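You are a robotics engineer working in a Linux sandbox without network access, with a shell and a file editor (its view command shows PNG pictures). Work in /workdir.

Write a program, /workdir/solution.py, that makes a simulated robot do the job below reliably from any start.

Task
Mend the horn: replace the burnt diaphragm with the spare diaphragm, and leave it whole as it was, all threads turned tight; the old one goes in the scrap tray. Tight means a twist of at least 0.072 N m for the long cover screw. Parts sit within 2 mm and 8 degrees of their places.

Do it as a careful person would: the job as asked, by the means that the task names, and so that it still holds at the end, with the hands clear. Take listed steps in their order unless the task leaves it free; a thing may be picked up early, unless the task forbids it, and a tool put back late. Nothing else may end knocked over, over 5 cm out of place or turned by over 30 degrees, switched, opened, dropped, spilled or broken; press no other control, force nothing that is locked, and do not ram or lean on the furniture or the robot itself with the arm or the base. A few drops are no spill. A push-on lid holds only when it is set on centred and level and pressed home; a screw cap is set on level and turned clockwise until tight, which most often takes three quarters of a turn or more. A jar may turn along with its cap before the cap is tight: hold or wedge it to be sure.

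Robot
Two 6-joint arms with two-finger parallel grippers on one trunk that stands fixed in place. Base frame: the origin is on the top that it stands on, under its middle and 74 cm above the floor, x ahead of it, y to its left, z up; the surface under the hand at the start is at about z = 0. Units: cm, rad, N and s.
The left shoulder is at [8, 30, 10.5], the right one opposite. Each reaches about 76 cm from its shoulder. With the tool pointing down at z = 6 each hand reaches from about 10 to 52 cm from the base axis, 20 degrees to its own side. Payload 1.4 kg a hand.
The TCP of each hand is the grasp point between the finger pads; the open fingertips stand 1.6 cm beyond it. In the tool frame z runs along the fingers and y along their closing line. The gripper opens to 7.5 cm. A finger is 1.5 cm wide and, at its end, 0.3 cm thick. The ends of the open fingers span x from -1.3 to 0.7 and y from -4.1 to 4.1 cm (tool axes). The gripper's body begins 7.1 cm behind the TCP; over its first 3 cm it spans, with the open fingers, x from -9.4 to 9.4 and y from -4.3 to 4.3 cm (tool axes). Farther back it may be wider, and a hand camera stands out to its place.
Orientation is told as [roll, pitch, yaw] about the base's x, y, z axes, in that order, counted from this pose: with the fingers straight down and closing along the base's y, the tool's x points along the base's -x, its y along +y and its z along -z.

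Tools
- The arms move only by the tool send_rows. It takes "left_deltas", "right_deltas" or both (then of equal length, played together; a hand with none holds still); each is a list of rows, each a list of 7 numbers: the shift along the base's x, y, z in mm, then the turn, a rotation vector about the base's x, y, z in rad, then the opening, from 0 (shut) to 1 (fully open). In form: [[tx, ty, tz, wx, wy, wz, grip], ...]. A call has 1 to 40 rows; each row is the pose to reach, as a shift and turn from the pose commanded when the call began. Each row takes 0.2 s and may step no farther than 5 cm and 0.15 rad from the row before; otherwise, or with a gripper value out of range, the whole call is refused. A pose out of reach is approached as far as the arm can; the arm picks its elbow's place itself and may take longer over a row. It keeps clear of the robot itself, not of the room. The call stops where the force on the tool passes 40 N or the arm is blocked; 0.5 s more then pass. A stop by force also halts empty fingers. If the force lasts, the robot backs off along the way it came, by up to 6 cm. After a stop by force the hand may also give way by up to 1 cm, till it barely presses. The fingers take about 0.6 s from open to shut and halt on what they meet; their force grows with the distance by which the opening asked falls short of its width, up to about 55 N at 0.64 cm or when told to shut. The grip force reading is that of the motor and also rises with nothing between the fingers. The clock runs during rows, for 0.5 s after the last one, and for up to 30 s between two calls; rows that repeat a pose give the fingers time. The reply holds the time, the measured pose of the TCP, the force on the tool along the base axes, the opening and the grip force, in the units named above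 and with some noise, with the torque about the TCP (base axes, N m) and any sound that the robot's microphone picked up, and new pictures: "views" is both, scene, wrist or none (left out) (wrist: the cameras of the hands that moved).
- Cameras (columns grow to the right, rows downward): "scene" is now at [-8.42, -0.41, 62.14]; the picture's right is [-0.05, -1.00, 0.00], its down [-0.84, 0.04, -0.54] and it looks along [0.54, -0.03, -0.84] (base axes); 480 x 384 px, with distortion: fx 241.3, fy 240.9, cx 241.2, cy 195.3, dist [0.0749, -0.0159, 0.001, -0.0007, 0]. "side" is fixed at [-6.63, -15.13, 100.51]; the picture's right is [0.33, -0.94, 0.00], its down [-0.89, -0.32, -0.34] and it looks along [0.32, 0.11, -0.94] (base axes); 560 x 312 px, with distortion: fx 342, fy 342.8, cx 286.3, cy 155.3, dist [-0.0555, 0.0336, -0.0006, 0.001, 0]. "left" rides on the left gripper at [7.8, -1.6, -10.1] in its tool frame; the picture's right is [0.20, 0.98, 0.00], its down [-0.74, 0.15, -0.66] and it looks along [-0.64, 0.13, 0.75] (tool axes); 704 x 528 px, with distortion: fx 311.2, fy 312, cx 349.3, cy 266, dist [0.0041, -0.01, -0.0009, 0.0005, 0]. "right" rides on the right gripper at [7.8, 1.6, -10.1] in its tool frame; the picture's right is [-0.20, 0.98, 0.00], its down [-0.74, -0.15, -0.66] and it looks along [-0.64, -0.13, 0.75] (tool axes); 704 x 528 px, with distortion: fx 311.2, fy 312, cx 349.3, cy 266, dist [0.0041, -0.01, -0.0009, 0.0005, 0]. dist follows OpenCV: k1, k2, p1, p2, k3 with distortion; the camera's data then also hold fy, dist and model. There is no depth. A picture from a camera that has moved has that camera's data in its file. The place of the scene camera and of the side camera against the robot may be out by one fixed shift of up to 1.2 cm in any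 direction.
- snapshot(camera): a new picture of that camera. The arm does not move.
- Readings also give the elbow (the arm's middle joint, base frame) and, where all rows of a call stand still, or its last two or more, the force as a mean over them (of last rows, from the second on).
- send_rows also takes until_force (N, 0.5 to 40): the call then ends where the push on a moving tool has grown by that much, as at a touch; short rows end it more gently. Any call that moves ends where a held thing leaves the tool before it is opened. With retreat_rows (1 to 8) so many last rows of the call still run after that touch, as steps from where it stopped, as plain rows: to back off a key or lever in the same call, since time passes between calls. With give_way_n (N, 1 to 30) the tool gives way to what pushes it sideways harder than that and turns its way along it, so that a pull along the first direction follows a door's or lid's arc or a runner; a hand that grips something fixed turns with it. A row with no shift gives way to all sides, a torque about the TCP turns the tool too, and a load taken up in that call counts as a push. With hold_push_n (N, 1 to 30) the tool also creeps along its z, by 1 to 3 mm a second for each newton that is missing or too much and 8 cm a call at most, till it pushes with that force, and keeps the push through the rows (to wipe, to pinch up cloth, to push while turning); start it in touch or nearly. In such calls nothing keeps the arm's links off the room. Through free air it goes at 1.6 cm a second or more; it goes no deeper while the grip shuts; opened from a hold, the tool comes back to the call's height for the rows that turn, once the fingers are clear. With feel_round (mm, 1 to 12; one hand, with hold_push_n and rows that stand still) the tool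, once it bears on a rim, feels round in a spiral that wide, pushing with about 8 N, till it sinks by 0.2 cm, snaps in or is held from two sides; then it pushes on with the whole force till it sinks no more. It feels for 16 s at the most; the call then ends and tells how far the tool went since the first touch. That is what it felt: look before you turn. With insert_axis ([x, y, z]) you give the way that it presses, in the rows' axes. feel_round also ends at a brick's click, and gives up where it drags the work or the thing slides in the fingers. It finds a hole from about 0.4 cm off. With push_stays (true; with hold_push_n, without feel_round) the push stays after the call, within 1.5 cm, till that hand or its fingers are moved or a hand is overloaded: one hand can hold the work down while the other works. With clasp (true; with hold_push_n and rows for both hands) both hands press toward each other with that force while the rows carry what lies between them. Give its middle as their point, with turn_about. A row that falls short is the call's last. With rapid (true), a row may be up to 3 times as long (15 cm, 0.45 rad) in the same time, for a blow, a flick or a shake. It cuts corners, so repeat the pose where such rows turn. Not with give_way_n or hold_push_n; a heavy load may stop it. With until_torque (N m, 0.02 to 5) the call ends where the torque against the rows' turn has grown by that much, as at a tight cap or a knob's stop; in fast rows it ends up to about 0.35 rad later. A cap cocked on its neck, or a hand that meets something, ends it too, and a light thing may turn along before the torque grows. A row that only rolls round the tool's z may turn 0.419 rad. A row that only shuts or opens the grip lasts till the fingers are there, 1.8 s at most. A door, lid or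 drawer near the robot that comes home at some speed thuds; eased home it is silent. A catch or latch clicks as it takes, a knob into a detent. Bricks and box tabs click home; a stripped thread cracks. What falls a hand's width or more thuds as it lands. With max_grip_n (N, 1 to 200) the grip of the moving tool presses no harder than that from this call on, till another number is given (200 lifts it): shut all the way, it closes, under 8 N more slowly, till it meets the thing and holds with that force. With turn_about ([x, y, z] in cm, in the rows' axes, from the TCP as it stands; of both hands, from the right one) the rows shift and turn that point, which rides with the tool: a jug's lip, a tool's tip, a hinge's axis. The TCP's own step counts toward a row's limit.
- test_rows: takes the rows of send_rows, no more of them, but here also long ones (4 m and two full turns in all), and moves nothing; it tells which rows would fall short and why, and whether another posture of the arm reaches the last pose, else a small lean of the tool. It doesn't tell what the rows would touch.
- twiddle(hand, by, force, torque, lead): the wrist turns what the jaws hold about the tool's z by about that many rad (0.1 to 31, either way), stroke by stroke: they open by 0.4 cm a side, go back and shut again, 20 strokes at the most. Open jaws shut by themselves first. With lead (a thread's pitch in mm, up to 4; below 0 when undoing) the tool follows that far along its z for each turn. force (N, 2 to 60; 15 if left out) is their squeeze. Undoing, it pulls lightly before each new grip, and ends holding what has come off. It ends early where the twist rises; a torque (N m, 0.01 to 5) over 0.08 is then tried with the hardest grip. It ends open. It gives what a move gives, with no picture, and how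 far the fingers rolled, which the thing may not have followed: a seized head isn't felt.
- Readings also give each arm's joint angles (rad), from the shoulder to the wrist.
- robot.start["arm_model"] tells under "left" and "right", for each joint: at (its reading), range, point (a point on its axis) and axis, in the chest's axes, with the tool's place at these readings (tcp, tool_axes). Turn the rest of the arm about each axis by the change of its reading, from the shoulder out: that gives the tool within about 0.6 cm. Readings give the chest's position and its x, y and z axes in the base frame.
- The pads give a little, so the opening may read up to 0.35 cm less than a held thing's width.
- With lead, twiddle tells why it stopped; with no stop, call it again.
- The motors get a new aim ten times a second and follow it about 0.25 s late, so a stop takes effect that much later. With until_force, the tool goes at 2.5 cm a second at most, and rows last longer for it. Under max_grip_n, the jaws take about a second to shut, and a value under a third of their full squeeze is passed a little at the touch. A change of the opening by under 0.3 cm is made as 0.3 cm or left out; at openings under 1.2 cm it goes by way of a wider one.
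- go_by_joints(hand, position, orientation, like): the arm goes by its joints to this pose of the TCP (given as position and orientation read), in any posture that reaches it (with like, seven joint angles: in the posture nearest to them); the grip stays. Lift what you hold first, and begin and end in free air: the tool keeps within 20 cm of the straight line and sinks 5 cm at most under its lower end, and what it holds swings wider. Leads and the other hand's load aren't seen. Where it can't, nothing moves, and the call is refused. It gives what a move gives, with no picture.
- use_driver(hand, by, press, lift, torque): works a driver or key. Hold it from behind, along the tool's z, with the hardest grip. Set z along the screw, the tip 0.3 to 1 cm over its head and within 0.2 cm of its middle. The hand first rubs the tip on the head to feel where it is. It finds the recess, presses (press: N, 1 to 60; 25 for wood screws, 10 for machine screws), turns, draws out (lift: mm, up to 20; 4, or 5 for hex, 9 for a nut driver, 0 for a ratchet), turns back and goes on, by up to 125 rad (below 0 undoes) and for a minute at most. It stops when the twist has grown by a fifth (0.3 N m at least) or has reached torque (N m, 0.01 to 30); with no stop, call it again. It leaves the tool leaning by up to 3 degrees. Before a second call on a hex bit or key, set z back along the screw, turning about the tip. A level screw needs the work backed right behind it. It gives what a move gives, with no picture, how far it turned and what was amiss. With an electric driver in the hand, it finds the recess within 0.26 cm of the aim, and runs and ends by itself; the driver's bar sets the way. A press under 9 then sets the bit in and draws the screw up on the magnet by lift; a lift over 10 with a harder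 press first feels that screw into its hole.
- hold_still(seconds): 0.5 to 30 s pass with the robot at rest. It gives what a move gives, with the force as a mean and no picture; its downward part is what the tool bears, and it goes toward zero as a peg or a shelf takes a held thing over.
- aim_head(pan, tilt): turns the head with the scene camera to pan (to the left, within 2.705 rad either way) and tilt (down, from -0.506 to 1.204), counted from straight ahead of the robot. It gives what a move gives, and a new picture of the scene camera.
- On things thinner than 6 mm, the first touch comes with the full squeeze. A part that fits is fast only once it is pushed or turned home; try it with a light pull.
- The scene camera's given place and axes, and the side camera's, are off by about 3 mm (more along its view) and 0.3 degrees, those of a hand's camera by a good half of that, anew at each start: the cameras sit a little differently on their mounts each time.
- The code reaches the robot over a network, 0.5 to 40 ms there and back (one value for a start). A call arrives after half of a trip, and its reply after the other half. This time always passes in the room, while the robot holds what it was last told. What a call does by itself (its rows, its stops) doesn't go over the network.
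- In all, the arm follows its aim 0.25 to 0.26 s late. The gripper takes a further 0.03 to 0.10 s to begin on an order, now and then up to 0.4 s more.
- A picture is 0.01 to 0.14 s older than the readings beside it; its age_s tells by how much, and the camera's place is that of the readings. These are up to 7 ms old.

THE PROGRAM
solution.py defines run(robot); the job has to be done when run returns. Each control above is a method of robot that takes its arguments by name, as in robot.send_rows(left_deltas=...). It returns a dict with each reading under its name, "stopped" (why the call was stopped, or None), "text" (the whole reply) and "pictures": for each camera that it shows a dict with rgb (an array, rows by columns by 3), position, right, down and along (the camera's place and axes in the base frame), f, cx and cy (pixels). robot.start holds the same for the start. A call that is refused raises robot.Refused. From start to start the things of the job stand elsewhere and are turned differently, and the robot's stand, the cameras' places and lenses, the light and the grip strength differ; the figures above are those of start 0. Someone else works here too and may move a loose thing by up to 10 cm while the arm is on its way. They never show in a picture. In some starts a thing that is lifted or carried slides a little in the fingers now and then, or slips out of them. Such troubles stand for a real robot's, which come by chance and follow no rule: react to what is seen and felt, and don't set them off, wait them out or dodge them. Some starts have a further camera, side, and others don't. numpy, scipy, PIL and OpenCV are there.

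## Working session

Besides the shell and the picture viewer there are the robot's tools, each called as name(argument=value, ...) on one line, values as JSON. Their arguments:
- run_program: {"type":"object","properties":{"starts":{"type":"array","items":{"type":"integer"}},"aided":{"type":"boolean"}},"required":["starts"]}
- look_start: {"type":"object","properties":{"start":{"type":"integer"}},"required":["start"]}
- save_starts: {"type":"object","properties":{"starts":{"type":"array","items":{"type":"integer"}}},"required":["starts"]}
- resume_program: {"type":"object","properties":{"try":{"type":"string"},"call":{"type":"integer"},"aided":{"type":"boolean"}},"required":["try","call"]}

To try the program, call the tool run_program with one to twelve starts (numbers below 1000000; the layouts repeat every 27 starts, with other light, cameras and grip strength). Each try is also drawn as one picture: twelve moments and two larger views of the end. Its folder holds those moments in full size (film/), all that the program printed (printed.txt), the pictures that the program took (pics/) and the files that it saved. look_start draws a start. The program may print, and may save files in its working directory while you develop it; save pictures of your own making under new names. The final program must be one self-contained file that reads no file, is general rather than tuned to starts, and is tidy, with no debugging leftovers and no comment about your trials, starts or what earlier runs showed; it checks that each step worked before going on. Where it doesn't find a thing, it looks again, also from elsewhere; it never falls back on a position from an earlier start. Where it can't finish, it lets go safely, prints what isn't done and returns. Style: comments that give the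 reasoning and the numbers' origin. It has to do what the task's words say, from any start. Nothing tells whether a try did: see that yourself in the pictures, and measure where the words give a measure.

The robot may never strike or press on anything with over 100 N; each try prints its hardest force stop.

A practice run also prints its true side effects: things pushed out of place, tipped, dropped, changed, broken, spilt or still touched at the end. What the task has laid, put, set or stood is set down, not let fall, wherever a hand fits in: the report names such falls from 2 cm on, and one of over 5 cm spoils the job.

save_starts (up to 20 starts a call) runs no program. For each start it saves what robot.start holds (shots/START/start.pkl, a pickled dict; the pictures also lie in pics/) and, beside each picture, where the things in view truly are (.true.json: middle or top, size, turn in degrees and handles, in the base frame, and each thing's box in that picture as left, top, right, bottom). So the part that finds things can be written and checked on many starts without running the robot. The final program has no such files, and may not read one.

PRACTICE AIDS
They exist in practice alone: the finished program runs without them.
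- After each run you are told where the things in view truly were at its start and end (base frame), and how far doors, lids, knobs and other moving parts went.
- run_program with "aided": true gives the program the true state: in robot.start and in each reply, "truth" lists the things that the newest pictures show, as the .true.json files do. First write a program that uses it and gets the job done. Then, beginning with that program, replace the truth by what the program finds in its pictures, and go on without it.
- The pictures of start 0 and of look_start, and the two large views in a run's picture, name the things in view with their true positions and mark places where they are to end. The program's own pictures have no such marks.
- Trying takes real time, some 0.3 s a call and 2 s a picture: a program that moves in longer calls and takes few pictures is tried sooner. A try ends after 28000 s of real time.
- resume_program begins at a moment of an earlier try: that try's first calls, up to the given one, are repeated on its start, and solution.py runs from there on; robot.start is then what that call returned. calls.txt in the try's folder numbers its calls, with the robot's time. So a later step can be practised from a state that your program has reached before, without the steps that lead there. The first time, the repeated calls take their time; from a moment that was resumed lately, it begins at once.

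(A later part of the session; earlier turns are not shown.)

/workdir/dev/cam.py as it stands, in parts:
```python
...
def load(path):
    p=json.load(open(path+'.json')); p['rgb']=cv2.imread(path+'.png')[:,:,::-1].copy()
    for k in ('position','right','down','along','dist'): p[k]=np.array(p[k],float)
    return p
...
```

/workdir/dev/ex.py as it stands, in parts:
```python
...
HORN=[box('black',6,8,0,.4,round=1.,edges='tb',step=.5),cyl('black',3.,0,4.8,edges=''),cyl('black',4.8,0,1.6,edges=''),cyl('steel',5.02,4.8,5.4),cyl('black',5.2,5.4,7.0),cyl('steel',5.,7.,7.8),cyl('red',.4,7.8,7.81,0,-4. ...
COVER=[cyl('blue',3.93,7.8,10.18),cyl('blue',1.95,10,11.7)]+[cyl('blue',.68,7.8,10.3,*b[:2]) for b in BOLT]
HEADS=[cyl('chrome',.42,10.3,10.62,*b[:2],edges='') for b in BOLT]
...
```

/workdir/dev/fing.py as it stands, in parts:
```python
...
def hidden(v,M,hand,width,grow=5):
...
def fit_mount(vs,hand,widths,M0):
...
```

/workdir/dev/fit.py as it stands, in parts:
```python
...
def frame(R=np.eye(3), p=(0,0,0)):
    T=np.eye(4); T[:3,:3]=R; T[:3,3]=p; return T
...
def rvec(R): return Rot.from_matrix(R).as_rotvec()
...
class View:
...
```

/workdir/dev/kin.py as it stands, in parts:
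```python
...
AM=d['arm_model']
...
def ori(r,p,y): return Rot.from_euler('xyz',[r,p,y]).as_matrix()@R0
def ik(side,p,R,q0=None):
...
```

```bash
cd /workdir && cut -c1-220 runs/005_start0/printed.txt | head -70; cut -c1-220 runs/006_start0/printed.txt | head -70;  cut -c1-220 runs/007_start0/printed.txt | head -50
```

```text
go [-9.90e+01  1.75e+02  3.18e+01  2.80e-02 -1.23e-01  5.99e-01  1.00e+00] 2.0 [29.95, -12.15, 14.66] [0.005, -0.084, 0.598] [3.7, 1.3, 3.4] [0.634, 0.195, 0.0, 1.513, 1.349, 1.567, 0.033] 7.51
wait [0 0 0 0 0 0 1] 2.9 [29.94, -12.14, 14.65] [0.007, -0.082, 0.599] [2.9, 1.5, 0.5] [0.634, 0.197, 0.0, 1.513, 1.349, 1.567, 0.035] 7.51
wait [0 0 0 0 0 0 1] 3.8 [29.94, -12.14, 14.65] [0.007, -0.082, 0.599] [1.9, 1.8, 1.6] [0.634, 0.197, 0.0, 1.513, 1.349, 1.567, 0.035] 7.51
wait [0 0 0 0 0 0 1] 4.8 [29.94, -12.14, 14.65] [0.007, -0.082, 0.599] [1.7, 1.3, 0.9] [0.634, 0.197, 0.0, 1.513, 1.349, 1.567, 0.035] 7.51
step [2 0 0 0 0 0 1] 5.5 [29.95, -12.16, 14.64] [0.007, -0.082, 0.599] [1.9, 1.4, 0.8] [0.634, 0.197, 0.0, 1.513, 1.349, 1.567, 0.033] 7.51
step [2 0 0 0 0 0 1] 6.2 [30.03, -12.19, 14.69] [0.007, -0.085, 0.597] [-0.5, -0.8, -0.3] [0.632, 0.197, 0.0, 1.511, 1.349, 1.567, 0.033] 7.51
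step [2 0 0 0 0 0 1] 6.9 [30.15, -12.13, 14.79] [0.007, -0.091, 0.599] [-4.6, -2.7, -2.7] [0.63, 0.197, 0.0, 1.504, 1.349, 1.567, 0.031] 7.51
step [2 0 0 0 0 0 1] 7.7 [30.37, -12.07, 15.02] [0.007, -0.101, 0.599] [-2.6, -1.4, -1.8] [0.628, 0.197, 0.0, 1.496, 1.347, 1.567, 0.028] 7.51
step [2 0 0 0 0 0 1] 8.4 [30.59, -12.07, 14.96] [0.007, -0.099, 0.599] [-3.1, -1.0, -1.3] [0.625, 0.204, 0.0, 1.491, 1.347, 1.567, 0.024] 7.51
step [2 0 0 0 0 0 1] 9.2 [30.97, -11.95, 14.99] [0.005, -0.101, 0.599] [-4.4, -3.3, -3.1] [0.621, 0.216, 0.0, 1.473, 1.349, 1.567, 0.023] 7.51
step [-2  0  0  0  0  0  1] 9.9 [30.97, -11.9, 15.0] [0.005, -0.103, 0.6] [-1.0, -0.4, -0.6] [0.623, 0.218, 0.0, 1.471, 1.349, 1.567, 0.023] 7.51
step [-2  0  0  0  0  0  1] 10.7 [30.9, -11.84, 15.01] [0.005, -0.103, 0.602] [0.6, 0.2, 0.0] [0.625, 0.216, 0.0, 1.471, 1.351, 1.567, 0.023] 7.51
step [-2  0  0  0  0  0  1] 11.4 [30.85, -11.76, 15.03] [0.007, -0.103, 0.602] [2.1, 0.4, 1.0] [0.627, 0.216, 0.0, 1.471, 1.351, 1.567, 0.024] 7.51
step [-2  0  0  0  0  0  1] 12.1 [30.63, -11.88, 14.78] [0.007, -0.092, 0.6] [5.4, 2.7, 2.2] [0.628, 0.216, 0.0, 1.482, 1.351, 1.567, 0.028] 7.51
step [-2  0  0  0  0  0  1] 12.8 [30.41, -11.87, 14.77] [0.007, -0.091, 0.602] [3.7, 1.3, 1.6] [0.632, 0.211, 0.0, 1.489, 1.351, 1.567, 0.031] 7.51
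step [-2  0  0  0  0  0  1] 13.6 [30.23, -11.9, 14.78] [0.007, -0.089, 0.6] [4.4, 2.6, 2.1] [0.635, 0.208, 0.0, 1.494, 1.351, 1.567, 0.033] 7.51
step [-2  0  0  0  0  0  1] 14.3 [29.98, -11.86, 14.77] [0.007, -0.087, 0.602] [3.1, 1.9, 1.5] [0.641, 0.201, 0.0, 1.501, 1.351, 1.567, 0.038] 7.51
step [-2  0  0  0  0  0  1] 15.0 [29.66, -12.03, 14.76] [0.007, -0.085, 0.601] [2.8, 2.3, 2.3] [0.642, 0.188, 0.0, 1.518, 1.351, 1.567, 0.04] 7.51
step [-2  0  0  0  0  0  1] 15.8 [29.45, -12.14, 14.78] [0.007, -0.084, 0.6] [3.0, 1.1, 1.8] [0.642, 0.182, 0.0, 1.525, 1.351, 1.567, 0.042] 7.51
step [-2  0  0  0  0  0  1] 16.5 [29.26, -12.0, 14.7] [0.007, -0.082, 0.602] [2.0, 0.6, 0.4] [0.649, 0.178, 0.0, 1.532, 1.347, 1.567, 0.049] 7.51
step [-2  0  0  0  0  0  1] 17.2 [29.09, -11.94, 14.8] [0.007, -0.085, 0.6] [3.7, 1.6, 1.5] [0.654, 0.173, 0.0, 1.534, 1.349, 1.567, 0.052] 7.51
step [-2  0  0  0  0  0  1] 17.9 [28.87, -11.97, 14.82] [0.007, -0.085, 0.6] [4.9, 2.7, 2.8] [0.658, 0.166, 0.0, 1.543, 1.347, 1.567, 0.056] 7.51
step [2 0 0 0 0 0 1] 18.7 [28.88, -11.99, 14.8] [0.007, -0.084, 0.602] [1.0, 0.4, 0.2] [0.658, 0.166, 0.0, 1.543, 1.347, 1.567, 0.056] 7.51
step [2 0 0 0 0 0 1] 19.4 [28.91, -12.07, 14.78] [0.007, -0.084, 0.599] [-1.4, -0.7, -1.3] [0.654, 0.166, 0.0, 1.545, 1.347, 1.567, 0.056] 7.51
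step [2 0 0 0 0 0 1] 20.1 [28.98, -12.06, 14.82] [0.007, -0.087, 0.599] [-2.1, -1.5, -2.3] [0.653, 0.166, 0.0, 1.541, 1.347, 1.567, 0.054] 7.51
step [2 0 0 0 0 0 1] 20.9 [29.13, -12.0, 14.96] [0.007, -0.092, 0.599] [-3.0, -1.8, -1.8] [0.651, 0.166, 0.0, 1.536, 1.347, 1.567, 0.054] 7.51
step [2 0 0 0 0 0 1] 21.6 [29.34, -11.97, 14.96] [0.007, -0.094, 0.598] [-4.9, -2.1, -2.9] [0.649, 0.171, 0.0, 1.529, 1.347, 1.567, 0.049] 7.51
step [2 0 0 0 0 0 1] 22.3 [29.55, -11.98, 14.9] [0.007, -0.093, 0.599] [-1.8, -0.7, -1.8] [0.644, 0.18, 0.0, 1.522, 1.347, 1.567, 0.045] 7.51
step [0 2 0 0 0 0 1] 23.0 [29.77, -11.78, 15.0] [0.007, -0.1, 0.599] [-2.7, -1.2, -3.2] [0.646, 0.187, 0.0, 1.51, 1.347, 1.567, 0.047] 7.51
step [0 2 0 0 0 0 1] 23.8 [29.86, -11.58, 14.99] [0.007, -0.101, 0.602] [-1.0, -1.6, -2.2] [0.649, 0.192, 0.0, 1.503, 1.347, 1.567, 0.047] 7.51
step [0 2 0 0 0 0 1] 24.5 [29.96, -11.45, 14.99] [0.007, -0.101, 0.6] [-2.0, -2.9, -2.2] [0.651, 0.197, 0.0, 1.496, 1.347, 1.567, 0.049] 7.51
step [0 2 0 0 0 0 1] 25.2 [29.99, -11.22, 15.0] [0.009, -0.103, 0.602] [-2.4, -2.7, -1.9] [0.654, 0.202, 0.0, 1.489, 1.347, 1.567, 0.054] 7.51
step [0 2 0 0 0 0 1] 26.0 [29.95, -11.06, 15.04] [0.009, -0.103, 0.602] [-1.9, -2.4, -1.9] [0.66, 0.204, 0.0, 1.487, 1.347, 1.567, 0.058] 7.51
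step [0 2 0 0 0 0 1] 26.7 [30.01, -10.87, 15.05] [0.009, -0.105, 0.6] [0.3, -2.0, -0.2] [0.663, 0.209, 0.0, 1.48, 1.347, 1.569, 0.061] 7.51
step [ 0 -2  0  0  0  0  1] 27.4 [29.99, -10.86, 15.07] [0.009, -0.107, 0.6] [0.7, 0.0, -0.9] [0.663, 0.208, 0.0, 1.48, 1.347, 1.569, 0.061] 7.51
step [ 0 -2  0  0  0  0  1] 28.1 [30.07, -11.0, 15.06] [0.009, -0.104, 0.597] [0.0, 0.6, -0.4] [0.658, 0.209, 0.0, 1.48, 1.347, 1.569, 0.061] 7.51
step [ 0 -2  0  0  0  0  1] 28.9 [30.08, -11.01, 15.07] [0.009, -0.106, 0.598] [0.3, 1.0, 1.3] [0.658, 0.208, 0.0, 1.48, 1.347, 1.569, 0.059] 7.51
step [ 0 -2  0  0  0  0  1] 29.6 [30.09, -11.27, 14.91] [0.007, -0.099, 0.599] [1.6, 2.1, 1.7] [0.651, 0.208, 0.0, 1.487, 1.347, 1.569, 0.052] 7.51
step [ 0 -2  0  0  0  0  1] 30.3 [30.06, -11.46, 14.82] [0.007, -0.094, 0.599] [1.8, 2.3, 1.0] [0.649, 0.208, 0.0, 1.492, 1.349, 1.569, 0.049] 7.51
step [ 0 -2  0  0  0  0  1] 31.1 [30.03, -11.65, 14.8] [0.008, -0.092, 0.599] [1.4, 1.6, 2.0] [0.644, 0.202, 0.0, 1.497, 1.347, 1.569, 0.045] 7.51
step [ 0 -2  0  0  0  0  1] 31.8 [30.01, -11.86, 14.8] [0.005, -0.092, 0.599] [1.8, 2.1, 1.0] [0.639, 0.197, 0.0, 1.504, 1.347, 1.569, 0.04] 7.51
step [ 0 -2  0  0  0  0  1] 32.5 [29.97, -12.03, 14.83] [0.005, -0.091, 0.599] [2.2, 2.3, 1.5] [0.637, 0.194, 0.0, 1.508, 1.347, 1.569, 0.038] 7.51
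step [ 0 -2  0  0  0  0  1] 33.2 [29.99, -12.23, 14.87] [0.005, -0.091, 0.599] [3.0, 2.7, 1.8] [0.632, 0.188, 0.0, 1.513, 1.349, 1.569, 0.033] 7.51
step [ 0 -2  0  0  0  0  1] 34.0 [30.0, -12.42, 14.87] [0.005, -0.091, 0.599] [2.1, 3.0, 1.2] [0.628, 0.185, 0.0, 1.517, 1.349, 1.569, 0.03] 7.51
step [ 0 -2  0  0  0  0  1] 34.7 [30.1, -12.59, 14.89] [0.004, -0.091, 0.599] [1.8, 2.5, 1.3] [0.621, 0.185, 0.0, 1.517, 1.349, 1.569, 0.023] 7.51
step [ 0 -2  0  0  0  0  1] 35.4 [29.91, -12.83, 14.79] [0.004, -0.087, 0.599] [2.1, 1.9, 1.8] [0.618, 0.178, 0.0, 1.529, 1.347, 1.569, 0.019] 7.51
step [0 2 0 0 0 0 1] 36.2 [29.9, -12.81, 14.78] [0.004, -0.085, 0.599] [1.3, 1.4, 0.5] [0.62, 0.178, 0.0, 1.529, 1.347, 1.569, 0.021] 7.51
step [0 2 0 0 0 0 1] 36.9 [29.88, -12.74, 14.78] [0.004, -0.085, 0.6] [0.6, 0.4, 0.2] [0.621, 0.178, 0.0, 1.529, 1.347, 1.569, 0.021] 7.51
step [0 2 0 0 0 0 1] 37.6 [29.83, -12.66, 14.79] [0.003, -0.085, 0.602] [-2.2, -1.2, -2.2] [0.625, 0.178, 0.0, 1.529, 1.349, 1.569, 0.023] 7.51
step [0 2 0 0 0 0 1] 38.4 [29.88, -12.46, 14.93] [0.005, -0.094, 0.6] [-0.1, -1.0, -0.4] [0.628, 0.178, 0.0, 1.522, 1.347, 1.569, 0.026] 7.51
step [0 2 0 0 0 0 1] 39.1 [29.8, -12.37, 14.94] [0.005, -0.094, 0.6] [-0.9, -1.8, -1.6] [0.632, 0.178, 0.0, 1.522, 1.347, 1.569, 0.031] 7.51
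step [0 2 0 0 0 0 1] 39.8 [29.87, -12.13, 15.07] [0.005, -0.099, 0.602] [-2.1, -2.3, -2.2] [0.635, 0.182, 0.0, 1.513, 1.347, 1.569, 0.035] 7.51
step [0 0 2 0 0 0 1] 40.5 [29.96, -12.06, 15.3] [0.005, -0.104, 0.6] [-1.9, -1.5, -0.9] [0.635, 0.182, 0.0, 1.503, 1.353, 1.569, 0.035] 7.51
step [0 0 2 0 0 0 1] 41.3 [29.91, -12.03, 15.48] [0.005, -0.104, 0.6] [-3.9, -3.5, -3.5] [0.637, 0.182, 0.0, 1.496, 1.36, 1.569, 0.037] 7.51
step [0 0 2 0 0 0 1] 42.0 [29.94, -12.06, 15.72] [0.005, -0.104, 0.6] [-0.6, -0.4, -2.1] [0.637, 0.183, 0.0, 1.484, 1.37, 1.569, 0.037] 7.51
step [0 0 2 0 0 0 1] 42.7 [29.99, -12.07, 15.91] [0.005, -0.104, 0.6] [-2.0, -2.4, -2.1] [0.637, 0.187, 0.0, 1.473, 1.377, 1.569, 0.035] 7.51
step [0 0 2 0 0 0 1] 43.5 [29.93, -12.04, 16.09] [0.005, -0.103, 0.6] [-2.1, -2.3, -2.6] [0.637, 0.187, 0.0, 1.466, 1.386, 1.569, 0.037] 7.51
step [0 0 2 0 0 0 1] 44.2 [29.89, -12.07, 16.21] [0.005, -0.101, 0.601] [-1.6, -2.1, -1.3] [0.637, 0.187, 0.0, 1.461, 1.393, 1.569, 0.037] 7.51
step [ 0  0 -2  0  0  0  1] 44.9 [29.93, -12.05, 16.19] [0.005, -0.103, 0.6] [-3.7, -3.5, -2.7] [0.637, 0.188, 0.0, 1.459, 1.393, 1.569, 0.037] 7.51
step [ 0  0 -2  0  0  0  1] 45.7 [29.94, -12.03, 16.19] [0.005, -0.103, 0.6] [-0.5, -1.0, 0.7] [0.637, 0.188, 0.0, 1.459, 1.391, 1.569, 0.037] 7.51
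step [ 0  0 -2  0  0  0  1] 46.4 [29.92, -12.04, 15.96] [0.005, -0.101, 0.6] [0.2, 1.2, 1.3] [0.637, 0.187, 0.0, 1.468, 1.384, 1.569, 0.037] 7.51
step [ 0  0 -2  0  0  0  1] 47.1 [29.85, -12.09, 15.82] [0.005, -0.098, 0.601] [1.0, -0.3, 1.0] [0.637, 0.187, 0.0, 1.475, 1.381, 1.569, 0.037] 7.51
step [ 0  0 -2  0  0  0  1] 47.8 [29.93, -12.06, 15.53] [0.005, -0.099, 0.6] [1.5, 0.9, 1.4] [0.637, 0.187, 0.0, 1.487, 1.368, 1.569, 0.037] 7.51
step [ 0  0 -2  0  0  0  1] 48.6 [29.96, -12.0, 15.37] [0.005, -0.101, 0.6] [1.7, 0.1, 3.0] [0.637, 0.188, 0.0, 1.492, 1.36, 1.569, 0.038] 7.51
step [ 0  0 -2  0  0  0  1] 49.3 [29.92, -12.03, 15.08] [0.005, -0.097, 0.6] [1.3, 0.2, 1.0] [0.637, 0.187, 0.0, 1.504, 1.353, 1.569, 0.037] 7.51
step [ 0  0 -2  0  0  0  1] 50.0 [29.96, -12.02, 14.94] [0.005, -0.097, 0.6] [1.7, 0.6, 0.9] [0.637, 0.187, 0.0, 1.511, 1.346, 1.569, 0.037] 7.51
step [ 0  0 -2  0  0  0  1] 50.8 [29.96, -12.07, 14.61] [0.005, -0.096, 0.599] [1.1, 1.0, 1.2] [0.635, 0.187, 0.0, 1.524, 1.333, 1.569, 0.037] 7.51
step [ 0  0 -2  0  0  0  1] 51.5 [29.99, -12.02, 14.4] [0.005, -0.096, 0.599] [1.5, 1.6, 1.6] [0.637, 0.187, 0.0, 1.532, 1.325, 1.569, 0.037] 7.51
step [ 0  0 -2  0  0  0  1] 52.2 [29.99, -12.02, 14.11] [0.005, -0.094, 0.599] [2.1, 0.5, 0.7] [0.637, 0.187, 0.0, 1.545, 1.314, 1.569, 0.037] 7.51
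step [ 0  0 -2  0  0  0  1] 53.0 [30.01, -12.0, 14.1] [0.005, -0.096, 0.599] [1.2, 0.4, 2.1] [0.637, 0.187, 0.0, 1.545, 1.312, 1.569, 0.037] 7.51
right t 2.4 aim [24 -8 12] at [23.78, -8.17, 11.92] [-0.005, 0.016, 0.003] F [2.7, 0.9, 2.2] w 7.51 0.0 q [0.773, 0.162, 0.0, 1.677, 1.318, 1.564, 0.77]  
left t 4.9 aim [25 15 14] at [25.29, 15.43, 14.09] [-0.003, -0.49, -0.983] F [3.5, -0.4, 2.8] w 7.51 0.1 q [0.579, -0.382, 0.0, 2.094, 0.974, 1.382, -0.36]  
left t 6.4 aim [24  4 11] at [23.89, 4.01, 11.04] [0.016, -0.813, -1.409] F [0.5, -0.1, 2.1] w 7.51 0.1 q [0.812, -0.316, 0.0, 2.302, 0.429, 1.164, -0.433]  
left t 7.4 aim [24  1 11] at [23.56, 1.14, 10.49] [-0.01, -0.794, -1.41] F [-1.5, 3.3, -2.4] w 7.51 0.2 q [0.89, -0.211, 0.0, 2.241, 0.394, 1.199, -0.384]  
right t 8.7 aim [24 -8 12] at [24.0, -8.06, 11.88] [-0.007, 0.0, -0.003] F [0.9, 0.6, 0.4] w 0.0 36.1 q [0.777, 0.161, 0.0, 1.676, 1.309, 1.576, 0.78]  
left t 9.4 aim [24  1 11] at [24.14, 0.63, 11.28] [0.0, -0.808, -1.409] F [-3.0, 2.3, -1.4] w 7.51 0.0 q [0.888, -0.201, 0.0, 2.21, 0.394, 1.203, -0.377]  
right t 12.0 aim [24 -9 12] at [24.8, -9.26, 12.19] [-0.016, 0.002, 1.014] F [2.1, -5.0, -1.2] w 2.19 0.0 q [0.867, 0.194, 0.0, 1.625, 1.321, 1.587, -0.147]  
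left t 12.7 aim [24  1 11] at [23.97, 0.98, 11.02] [-0.007, -0.787, -1.393] F [-0.4, 1.7, 1.2] w 7.48 0.0 q [0.89, -0.202, 0.0, 2.21, 0.415, 1.215, -0.372]  
left t 2.2 aim [30  8 14] at [29.83, 7.94, 13.83] [-0.012, -0.389, -0.789] F [1.4, -1.1, 1.7] w 7.51 0.1 q [0.737, 0.01, 0.0, 1.768, 0.976, 1.539, -0.049]  
left t 3.5 aim [31.8 -1.  11. ] at [32.07, -0.96, 11.57] [0.012, -0.619, -0.866] F [1.4, -1.1, 2.3] w 7.51 0.1 q [0.878, 0.115, 0.0, 1.817, 0.59, 1.588, 0.009]  
right t 4.9 aim [ 33 -24  16] at [33.07, -23.96, 15.75] [0.002, -0.185, 0.288] F [2.1, 0.3, 2.3] w 7.51 0.1 q [0.222, 0.024, 0.0, 1.656, 1.276, 1.557, -0.066]  
right t 6.4 aim [ 35.8 -12.   15.5] at [35.73, -12.13, 15.91] [0.003, -0.176, 0.568] F [-5.5, -4.3, -4.9] w 7.51 0.0 q [0.541, 0.309, 0.0, 1.316, 1.34, 1.564, -0.026]  
locate right share 0.93 n 235 moved [ 0.14 -0.83  0.07] [-2.35  1.58  1.14] tcp in horn [-1.93 -2.96 15.98]
right t 7.8 aim [ 35.68 -12.61  13.2 ] at [35.52, -12.56, 13.19] [0.016, -0.04, 0.492] F [-2.0, -0.2, -0.2] w 1.86 0.0 q [0.522, 0.414, 0.0, 1.29, 1.398, 1.557, 0.03]  
fine 7 [-0.    0.01  0.11] [ 0.02 -0.22  0.26]
Traceback (most recent call last):
  File "solution.py", line 13, in run
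    b.go('right',T,g=.25,n=4); b.fine('right',T); b.locate('right',tag='b'); b.fine('right',T)
                                                  ~~~~~~~~^^^^^^^^^^^^^^^^^
  File "/workdir/dev/ex.py", line 26, in locate
    v=s.view(h); F=fit(v,model or HORN+COVER+HEADS,inv(s.true(h)@s.M[h])@s.H,search=search,spread=(1,.1) if search else (.3,.02))
  File "/workdir/dev/ex.py", line 24, in view
    keep(s); v=View(s.last['pictures'][h]); v.hidden=hidden(v,s.M[h],h,s.last[h+'_gripper_width']); return v
                                                                       ~~~~~~^^^^^^^^^^^^^^^^^^^^
KeyError: 'right_gripper_width'
```

```bash
cd /workdir/dev && cat t1.py t4.py t3.py; python3 t4.py 2>&1 | tail -40
```

```text
import sys,pickle,time; sys.path.insert(0,'/workdir/dev')
from fit import *
from scipy.optimize import least_squares
L=pickle.load(open('runs/004_start0/log.pkl','rb'))[1:]
# open gripper mask from the pictures' constancy
masks={}
POLY={'right':[(0,528),(0,528),(145,528),(140,475),(122,435),(150,385),(262,228),(272,232),(288,330),(290,397),(340,390),(348,425),(478,418),(437,200),(442,198),(604,322),(624,354),(570,445),(580,470),(530,505),(530,528)]}
def mask(h):
    m=np.zeros((528,704),np.uint8); P=np.array(POLY['right'])
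    if h=='left': P=np.c_[697-P[:,0],P[:,1]]
    cv2.fillPoly(m,[P.astype(np.int32)],1); return cv2.dilate(m,np.ones((13,13)))>0
names='plate_r plate_z0 mag_r mag_z0 low_r low_z0 fl_t cov_r cov_z knob_r boss_r boss_z bolt head_r'.split()
p0=np.array([5.0,7.0,5.1,5.3,5.0,4.5,.4,3.6,10.2,1.8,.65,10.3,4.1,.38])
def model(p):
    d=dict(zip(names,p))
    M=[box('black',6,8,0,d['fl_t'],round=1.,edges='tb',step=.5),cyl('black',3.,0,4.6,edges=''),cyl('black',4.8,0,1.6,edges=''),cyl('steel',d['low_r'],d['low_z0'],d['mag_z0']),cyl('black',d['mag_r'],d['mag_z0'],d['plate_z0']),cyl('steel',d['plate_r'],d['plate_z0'],7.8),
       cyl('blue',d['cov_r'],7.8,d['cov_z']),cyl('blue',d['knob_r'],10,11.7)]
    for a in (0,2*np.pi/3,-2*np.pi/3):
        x,y=d['bolt']*np.cos(a),d['bolt']*np.sin(a)
        M+=[cyl('blue',d['boss_r'],7.8,d['boss_z'],x,y),cyl('chrome',d['head_r'],d['boss_z'],10.62,x,y,step=.1)]
    return M
H=frame(p=[37.8,-10,0])
V=[]
for l in L:
    h=list(l['pictures'])[0]; V.append(View(l['pictures'][h],mask(h))); V[-1].l=l; V[-1].hand=h
use=[0,1,2,4,5,6,7,8,9,10,11,12,13,14,17,18,19,20,21,23,24]
V=[V[i] for i in use]
Ts=[inv(v.T)@H for v in V]; p=p0.copy()
for it in range(4):
    t=time.time()
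    F=[fit(v,model(p),T,search=44 if it==0 else 0,Tp=inv(v.T)@H) for v,T in zip(V,Ts)]
    print('time',(time.time()-t)/len(V),[round(f['share'],2) for f in F])
    Ts=[f['T'] for f in F]
    D=[]
    for v,T in zip(V,Ts):
        E=edges(v,model(p),T); off,wt=match(v,E,6 if it<2 else 3); D.append((E,E['uv']+off[:,None]*E['n'],wt))
    def res(x):
        G=np.array([s['g'] for s in model(x[:len(p)])]); o=[]
        for k,(v,T,(E,aim,wt)) in enumerate(zip(V,Ts,D)):
            TT=bump(T,x[len(p)+6*k:][:6],T[:3,3])
            o.append(((v.px(app(TT,place(G,E['S'])))-aim)*E['n']).sum(1)*np.sqrt(wt))
        return np.concatenate(o+[(x[:len(p)]-p0)*2,x[len(p):]*1])
    s=least_squares(res,np.r_[p,np.zeros(6*len(V))],loss='cauchy',f_scale=.7 if it>1 else 1.5,max_nfev=12)
    p=s.x[:len(p)]; Ts=[bump(T,s.x[len(p)+6*k:][:6],T[:3,3]) for k,T in enumerate(Ts)]
    print(dict(zip(names,p.round(3).tolist())))
F=[fit(v,model(p),T,Tp=inv(v.T)@H) for v,T in zip(V,Ts)]
sheet([draw(v,f) for v,f in zip(V,F)][:12],'v/a.png',labels=use)
sheet([draw(v,f) for v,f in zip(V,F)][12:],'v/b.png',labels=use[12:])
from base import ori
for v,f in zip(V,F):
    Ttrue=H@inv(f['T']); Err=Ttrue@inv(v.T); tcp=np.array(v.l[v.hand+'_position'])
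    print(v.hand,'share %.2f rms %.2f'%(f['share'],f['rms']),'dTCP',(app(Err,tcp)-tcp).round(2),'rot base',np.degrees(rvec(Err[:3,:3])).round(1),'rot tool',np.degrees(rvec(Err[:3,:3])@ori(*v.l[v.hand+'_orientation'])).round(1),v.l[v.hand+'_joint angles'])
import sys,pickle; sys.path.insert(0,'dev')
from kin import *
np.set_printoptions(suppress=True,precision=1,linewidth=170)
E=[]
for r in ('004_start0','005_start0','009_start0'):
    for l in pickle.load(open(f'runs/{r}/log.pkl','rb')):
        p,R=fk('right',l['right_joint angles'])
        E.append(np.r_[10*(p-l['right_position']),1000*Rot.from_matrix(R@ori(*l['right_orientation']).T).as_rotvec()])
E=np.array(E); print(E.mean(0),E.std(0),abs(E).max(0))
L=pickle.load(open('runs/005_start0/log.pkl','rb'))
p=np.array(L[0]['right_position']); R=ori(*L[0]['right_orientation']); idx=[0,1,3,4,5,6]; qp=None
for l in L[1:]:
    if 'rows' not in l: continue
    r=l['rows'][-1]; p=p+np.array(r[:3])/10; R=Rot.from_rotvec(r[3:6]).as_matrix()@R
    qc,_=ik('right',p,R); q,_=ik('right',np.array(l['right_position']),ori(*l['right_orientation']))
    if qp is not None: print(l['tag'][:4],'dcmd',1000*(qc-qcp)[idx],'dq',1000*(q-qp)[idx],'cmd-q',1000*(qc-q)[idx])
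    qp=q;qcp=qc
import sys,pickle,time; sys.path.insert(0,'/workdir/dev')
from fing import *
from base import ori
np.set_printoptions(suppress=True,precision=2,linewidth=170)
ims=[]
for h in ('right','left'):
    D=[]
    for s in range(40):
        l=pickle.load(open(f'shots/{s}/start.pkl','rb')); v=View(l['pictures'][h])
        M0=inv(frame(ori(*l[h+'_orientation']),l[h+'_position']))@v.T
        M,F=fit_mount([v],h,[l[h+'_gripper_width']],M0)
        E=M0@inv(M)
        D.append(np.r_[E[:3,3],np.degrees(rvec(E[:3,:3])),F['share'],M0[:3,3],v.f,v.c])
        if s in (0,1,5,9): v.hidden=hidden(v,M,h,7.5); ims.append(draw(v,F,pad=100))
    D=np.array(D); print(D[:12]); print('mean',D.mean(0),'\nstd',D.std(0),D[:,6].min())
sheet(ims,'v/a.png',cols=3,size=640)
Traceback (most recent call last):
  File "/workdir/dev/t4.py", line 6, in <module>
    for l in pickle.load(open(f'runs/{r}/log.pkl','rb')):
                         ~~~~^^^^^^^^^^^^^^^^^^^^^^^^^^
FileNotFoundError: [Errno 2] No such file or directory: 'runs/004_start0/log.pkl'
```

```bash
cd /workdir && cat > dev/t6.py <<'E'
import sys,pickle,time; sys.path.insert(0,'/workdir/dev')
from ex import *
import kin
from scipy.optimize import least_squares
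L=pickle.load(open('runs/004_start0/log.pkl','rb'))
S=pickle.load(open('shots/0/start.pkl','rb'))
M={}
for h in ('left','right'):
    v=View(S['pictures'][h]); M0=inv(frame(ori(*S[h+'_orientation']),S[h+'_position']))@v.T
    M[h],F=fit_mount([v],h,[7.51],M0); print(h,(M[h]@inv(M0))[:3,3])
H=frame(p=[37.8,-10,0]); D=[]
for k,l in enumerate(L[1:]):
    h=list(l['pictures'])[0]; v=View(l['pictures'][h]); v.hidden=hidden(v,M[h],h,7.51)
    F=fit(v,HORN+COVER+HEADS,inv(v.T)@H,search=44)
    if F is None or F['share']<.75 or F['count']<120: print(k,'skip',None if F is None else (F['share'],F['count'])); continue
    F=fit(v,HORN+COVER+HEADS,F['T'])
    q,e=kin.ik(h,np.array(l[h+'_position']),ori(*l[h+'_orientation']),l[h+'_joint angles'])
    D.append(dict(h=h,q=q,T=F['T'],cov=F['cov'],mid=F['E']['X'].mean(0),k=k,F=l[h+'_ft_force']))
    print(k,h,F['share'].round(2),F['count'],np.sqrt(np.diag(F['cov']))*[10,10,10,57,57,57])
pickle.dump((M,D),open('dev/cal0.pkl','wb'))
E
python3 dev/t6.py
cat > dev/t7.py <<'E'
import sys,pickle,time; sys.path.insert(0,'/workdir/dev')
from ex import *
import kin
from scipy.optimize import least_squares
M,D=pickle.load(open('dev/cal0.pkl','rb'))
idx=[0,1,3,4,5,6]
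def chain(side,q):
    m=kin.AM[side]; T=np.eye(4); out=[]
    for i in idx:
        a=np.array(m['axis'][i]);a/=np.linalg.norm(a); c=np.array(m['point'][i])+[0,0,10.5]
        out.append((app(T,c),T[:3,:3]@a)); R=rot(a*(q[i]-m['at'][i])); T=T@frame(R,c-R@c)
    return out,T@frame(np.array(m['tool_axes']).T,np.array(m['tcp'])+[0,0,10.5])
def grav(side,q):
    J,T=chain(side,q); P=[(1,(J[1][0]+J[2][0])/2,1.2),(2,(J[2][0]+J[3][0])/2,1.0),(3,J[4][0],.4),(5,app(T,[0,0,-10]),.8)]
    return np.array([sum(m*np.cross(p-c,[0,0,-9.81])@a/100 for k,p,m in P if k>=j) for j,(c,a) in enumerate(J)])
H=frame(p=[37.8,-10,0])
for side in ('right','left'):
  d=[x for x in D if x['h']==side]
  for x in d: x['g']=grav(side,x['q'])
  for mode in ('off','off+flex','off+flex+mount','all'):
    def res(x,raw=False):
        o=[]
        for e in d:
            q=e['q'].copy(); q[idx]+=x[:6]+x[6:12]*e['g']*('flex' in mode or mode=='all')+(x[24:30]*(q[idx]-np.array(kin.AM[side]['at'])[idx]) if mode=='all' else 0)
            T=chain(side,q)[1]@frame(rot(x[15:18]),x[12:15])@M[side] if 'mount' in mode or mode=='all' else chain(side,q)[1]@M[side]
            Hh=H@frame(rz(x[20]),[x[18],x[19],0])
            P=inv(T)@Hh
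            tcp=app(inv(e['T']),inv(M[side])[:3,3])
            r=np.r_[P[:3,:3].T@(app(P,tcp)-app(e['T'],tcp))*10,np.degrees(rvec(P[:3,:3].T@e['T'][:3,:3]))]
            o.append(r if raw else r/[.7,.7,.7,.3,.3,.3])
        if raw: return np.array(o)
        return np.concatenate(o+[x[:6]/.05,x[6:12]/.02,x[12:15]/.3,x[15:18]/.03,x[18:20]/.05,x[20:21]/.01,x[21:24],x[24:30]/.02])
    s=least_squares(res,np.zeros(30)); r=res(s.x,True)
    print(side,mode,'rms',r.std(0),'\n  off',np.degrees(s.x[:6]),'flex mrad/Nm',s.x[6:12]*1e3,'mount',s.x[12:15],np.degrees(s.x[15:18]),'horn',s.x[18:21],'gain',s.x[24:30]*100)
    if mode=='off+flex+mount':
        for e,rr in zip(d,r): print('   ',e['k'],rr,e['g'],e['F'])
E
python3 dev/t7.py
```

```text
left [0.   0.37 0.37]
right [-0.   -0.1   0.02]
0 right 0.9 231 [0.08 0.12 0.21 0.1  0.12 0.08]
1 right 0.94 197 [0.08 0.13 0.19 0.13 0.13 0.11]
2 skip (np.float64(0.9259259259259259), 75)
3 skip None
4 right 0.92 219 [0.07 0.11 0.16 0.1  0.12 0.11]
5 right 0.89 208 [0.07 0.12 0.16 0.09 0.09 0.1 ]
6 right 0.91 215 [0.08 0.11 0.19 0.11 0.12 0.09]
7 right 0.83 201 [0.09 0.12 0.2  0.12 0.14 0.11]
8 right 0.81 202 [0.1  0.13 0.28 0.13 0.15 0.1 ]
9 right 0.77 210 [0.14 0.08 0.31 0.14 0.19 0.14]
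10 right 0.81 225 [0.14 0.07 0.28 0.12 0.24 0.1 ]
11 right 0.88 238 [0.14 0.11 0.36 0.15 0.22 0.12]
12 right 0.8 210 [0.11 0.11 0.35 0.2  0.18 0.13]
13 right 0.82 213 [0.13 0.11 0.43 0.22 0.22 0.16]
14 right 0.81 183 [0.16 0.13 0.47 0.23 0.23 0.25]
15 right 0.89 161 [0.19 0.14 0.43 0.24 0.2  0.17]
16 skip (np.float64(1.0), 87)
17 right 0.93 165 [0.45 0.1  0.49 0.17 0.24 0.15]
18 left 0.89 198 [0.35 0.15 0.51 0.14 0.22 0.14]
19 left 0.87 221 [0.16 0.15 0.44 0.15 0.21 0.12]
20 left 0.78 225 [0.11 0.16 0.28 0.12 0.16 0.1 ]
21 skip (np.float64(0.592391304347826), 109)
22 skip (np.float64(0.8032786885245902), 49)
23 skip (np.float64(0.7472924187725631), 207)
24 left 0.8 190 [0.19 0.14 0.52 0.21 0.39 0.25]
right off rms [0.89 1.28 0.91 0.23 0.27 0.17] 
  off [-0.42  1.07 -1.13  2.65  1.27 -0.86] flex mrad/Nm [-0. -0. -0. -0.  0.  0.] mount [-0. -0. -0.] [0. 0. 0.] horn [-0.24 -0.14 -0.02] gain [0. 0. 0. 0. 0. 0.]
right off+flex rms [0.75 1.43 0.41 0.2  0.27 0.17] 
  off [-0.42  1.78 -2.81  2.71  1.25 -0.85] flex mrad/Nm [ 0.   -1.68  5.82  3.57 11.52  5.49] mount [-0.  0.  0.] [ 0. -0.  0.] horn [-0.19 -0.11 -0.02] gain [0. 0. 0. 0. 0. 0.]
right off+flex+mount rms [0.8  1.38 0.43 0.19 0.25 0.17] 
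  off [-0.47  2.05 -2.3   2.71  1.27 -0.62] flex mrad/Nm [-0.   -2.05  4.09  0.25  3.21  5.31] mount [-0.04  0.02 -0.11] [-0.04 -0.29 -0.29] horn [-0.19 -0.1  -0.02] gain [0. 0. 0. 0. 0. 0.]
    0 [ 0.33 -0.39  0.7  -0.04 -0.16  0.05] [ 0.    6.04  4.26  0.13  0.   -0.  ] [-2.6, -2.4, -3.2]
    1 [ 0.47 -0.48  0.64  0.02 -0.32  0.04] [ 0.    6.62  4.3   0.21 -0.    0.  ] [-4.3, -2.4, -2.6]
    4 [ 0.18  1.5   0.19  0.21 -0.32 -0.2 ] [ 0.    7.18  4.21  0.07  0.17 -0.03] [5.0, 3.1, 2.6]
    5 [-1.06  1.9   0.37 -0.12 -0.35 -0.27] [ 0.    6.29  4.42  0.24  0.34 -0.05] [3.6, 2.3, 2.4]
    6 [ 0.99 -0.33  0.03  0.16 -0.39  0.1 ] [ 0.    6.79  4.25  0.09 -0.25  0.03] [3.8, 2.4, 1.5]
    7 [ 0.75 -0.43 -0.43  0.12 -0.13  0.15] [ 0.    5.73  4.58  0.39 -0.34  0.05] [2.7, 2.6, 0.9]
    8 [-0.75  0.98  0.71  0.11 -0.01 -0.24] [ 0.    5.78  4.13  0.01 -0.01  0.01] [-1.4, 0.5, -0.7]
    9 [-0.59  0.64  0.2   0.07  0.01 -0.25] [ 0.    4.47  4.22  0.01 -0.    0.  ] [3.1, 2.9, 2.9]
    10 [ 0.11  0.75 -0.53 -0.01  0.04 -0.14] [ 0.    2.19  4.64  0.5  -0.   -0.  ] [4.1, 1.6, 2.0]
    11 [-0.72  0.45 -0.16 -0.21  0.34  0.06] [ 0.    3.13  4.41  0.25 -0.   -0.  ] [-3.0, -1.4, -2.9]
    12 [ 0.59 -1.65 -0.08  0.27  0.19  0.1 ] [ 0.    4.93  4.33  0.16  0.22 -0.05] [-1.2, -3.3, -3.2]
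    13 [ 1.02 -1.27 -0.67  0.09  0.32  0.2 ] [ 0.    4.71  4.2   0.03  0.23 -0.03] [2.4, 0.3, 1.2]
    14 [ 1.31 -1.05 -0.19  0.12  0.05  0.17] [ 0.    4.3   4.08 -0.12  0.24  0.  ] [3.6, 1.4, 1.8]
    15 [ 1.6  -1.87 -0.21  0.24  0.15  0.25] [ 0.    4.43  4.01 -0.19  0.03 -0.  ] [-0.5, -2.0, -0.6]
    17 [-0.56  3.36 -0.4  -0.48  0.36 -0.05] [ 0.    3.11  4.13 -0.06 -0.    0.  ] [-2.1, 1.2, -2.6]
right all rms [0.36 0.61 0.4  0.19 0.26 0.24] 
  off [ 0.76  1.39 -2.17  2.76  1.25 -0.7 ] flex mrad/Nm [-0.    0.28  1.72  7.83 10.68  0.62] mount [-0.02  0.01 -0.11] [-0.03 -0.17 -0.28] horn [-0.07 -0.03 -0.02] gain [-3.72 -1.19  0.81  1.48 -0.6   0.  ]
left off rms [0.32 1.21 0.66 0.13 0.27 0.07] 
  off [-0.42  1.08 -1.54  1.8  -0.12 -3.89] flex mrad/Nm [-0.  0. -0. -0. -0. -0.] mount [-0.  0.  0.] [-0.  0. -0.] horn [ 0.    0.   -0.01] gain [0. 0. 0. 0. 0. 0.]
left off+flex rms [0.34 0.63 0.17 0.17 0.15 0.07] 
  off [-0.42  0.31 -2.29  1.58 -0.11 -3.85] flex mrad/Nm [ 0.    1.82  3.37 13.68 -1.09  0.01] mount [-0. -0.  0.] [-0.  0. -0.] horn [-0.    0.01 -0.01] gain [0. 0. 0. 0. 0. 0.]
left off+flex+mount rms [0.25 0.39 0.16 0.17 0.19 0.07] 
  off [-0.89  0.11 -1.86  1.08 -0.77 -2.84] flex mrad/Nm [ 0.    2.09  3.57 10.77 -1.03  0.02] mount [ 0.02 -0.09 -0.16] [-0.6   0.19  1.26] horn [-0.  0. -0.] gain [0. 0. 0. 0. 0. 0.]
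    18 [-0.11 -0.38 -0.07  0.14 -0.19  0.1 ] [ 0.    5.69  4.36  0.19  0.01 -0.  ] [-2.1, 1.9, -3.1]
    19 [ 0.17  0.36  0.2   0.06 -0.02  0.01] [ 0.    6.52  4.43  0.26 -0.    0.  ] [-3.0, 2.7, -2.0]
    20 [ 0.32  0.38 -0.2   0.09 -0.03  0.11] [ 0.    7.19  4.67  0.5  -0.    0.  ] [1.3, -0.6, 0.6]
    24 [-0.32 -0.44  0.11 -0.3   0.32 -0.06] [ 0.    6.55  4.03 -0.17 -0.01  0.  ] [-4.2, 2.9, -2.4]
left all rms [0.27 0.37 0.16 0.17 0.18 0.06] 
  off [-0.53  0.08 -1.73  1.13 -0.61 -2.83] flex mrad/Nm [-0.    2.24  2.75  8.67 -0.63  0.01] mount [ 0.01 -0.07 -0.15] [-0.47  0.13  1.2 ] horn [-0.  0. -0.] gain [-0.6  -0.27 -0.11 -0.49 -0.    0.02]
```

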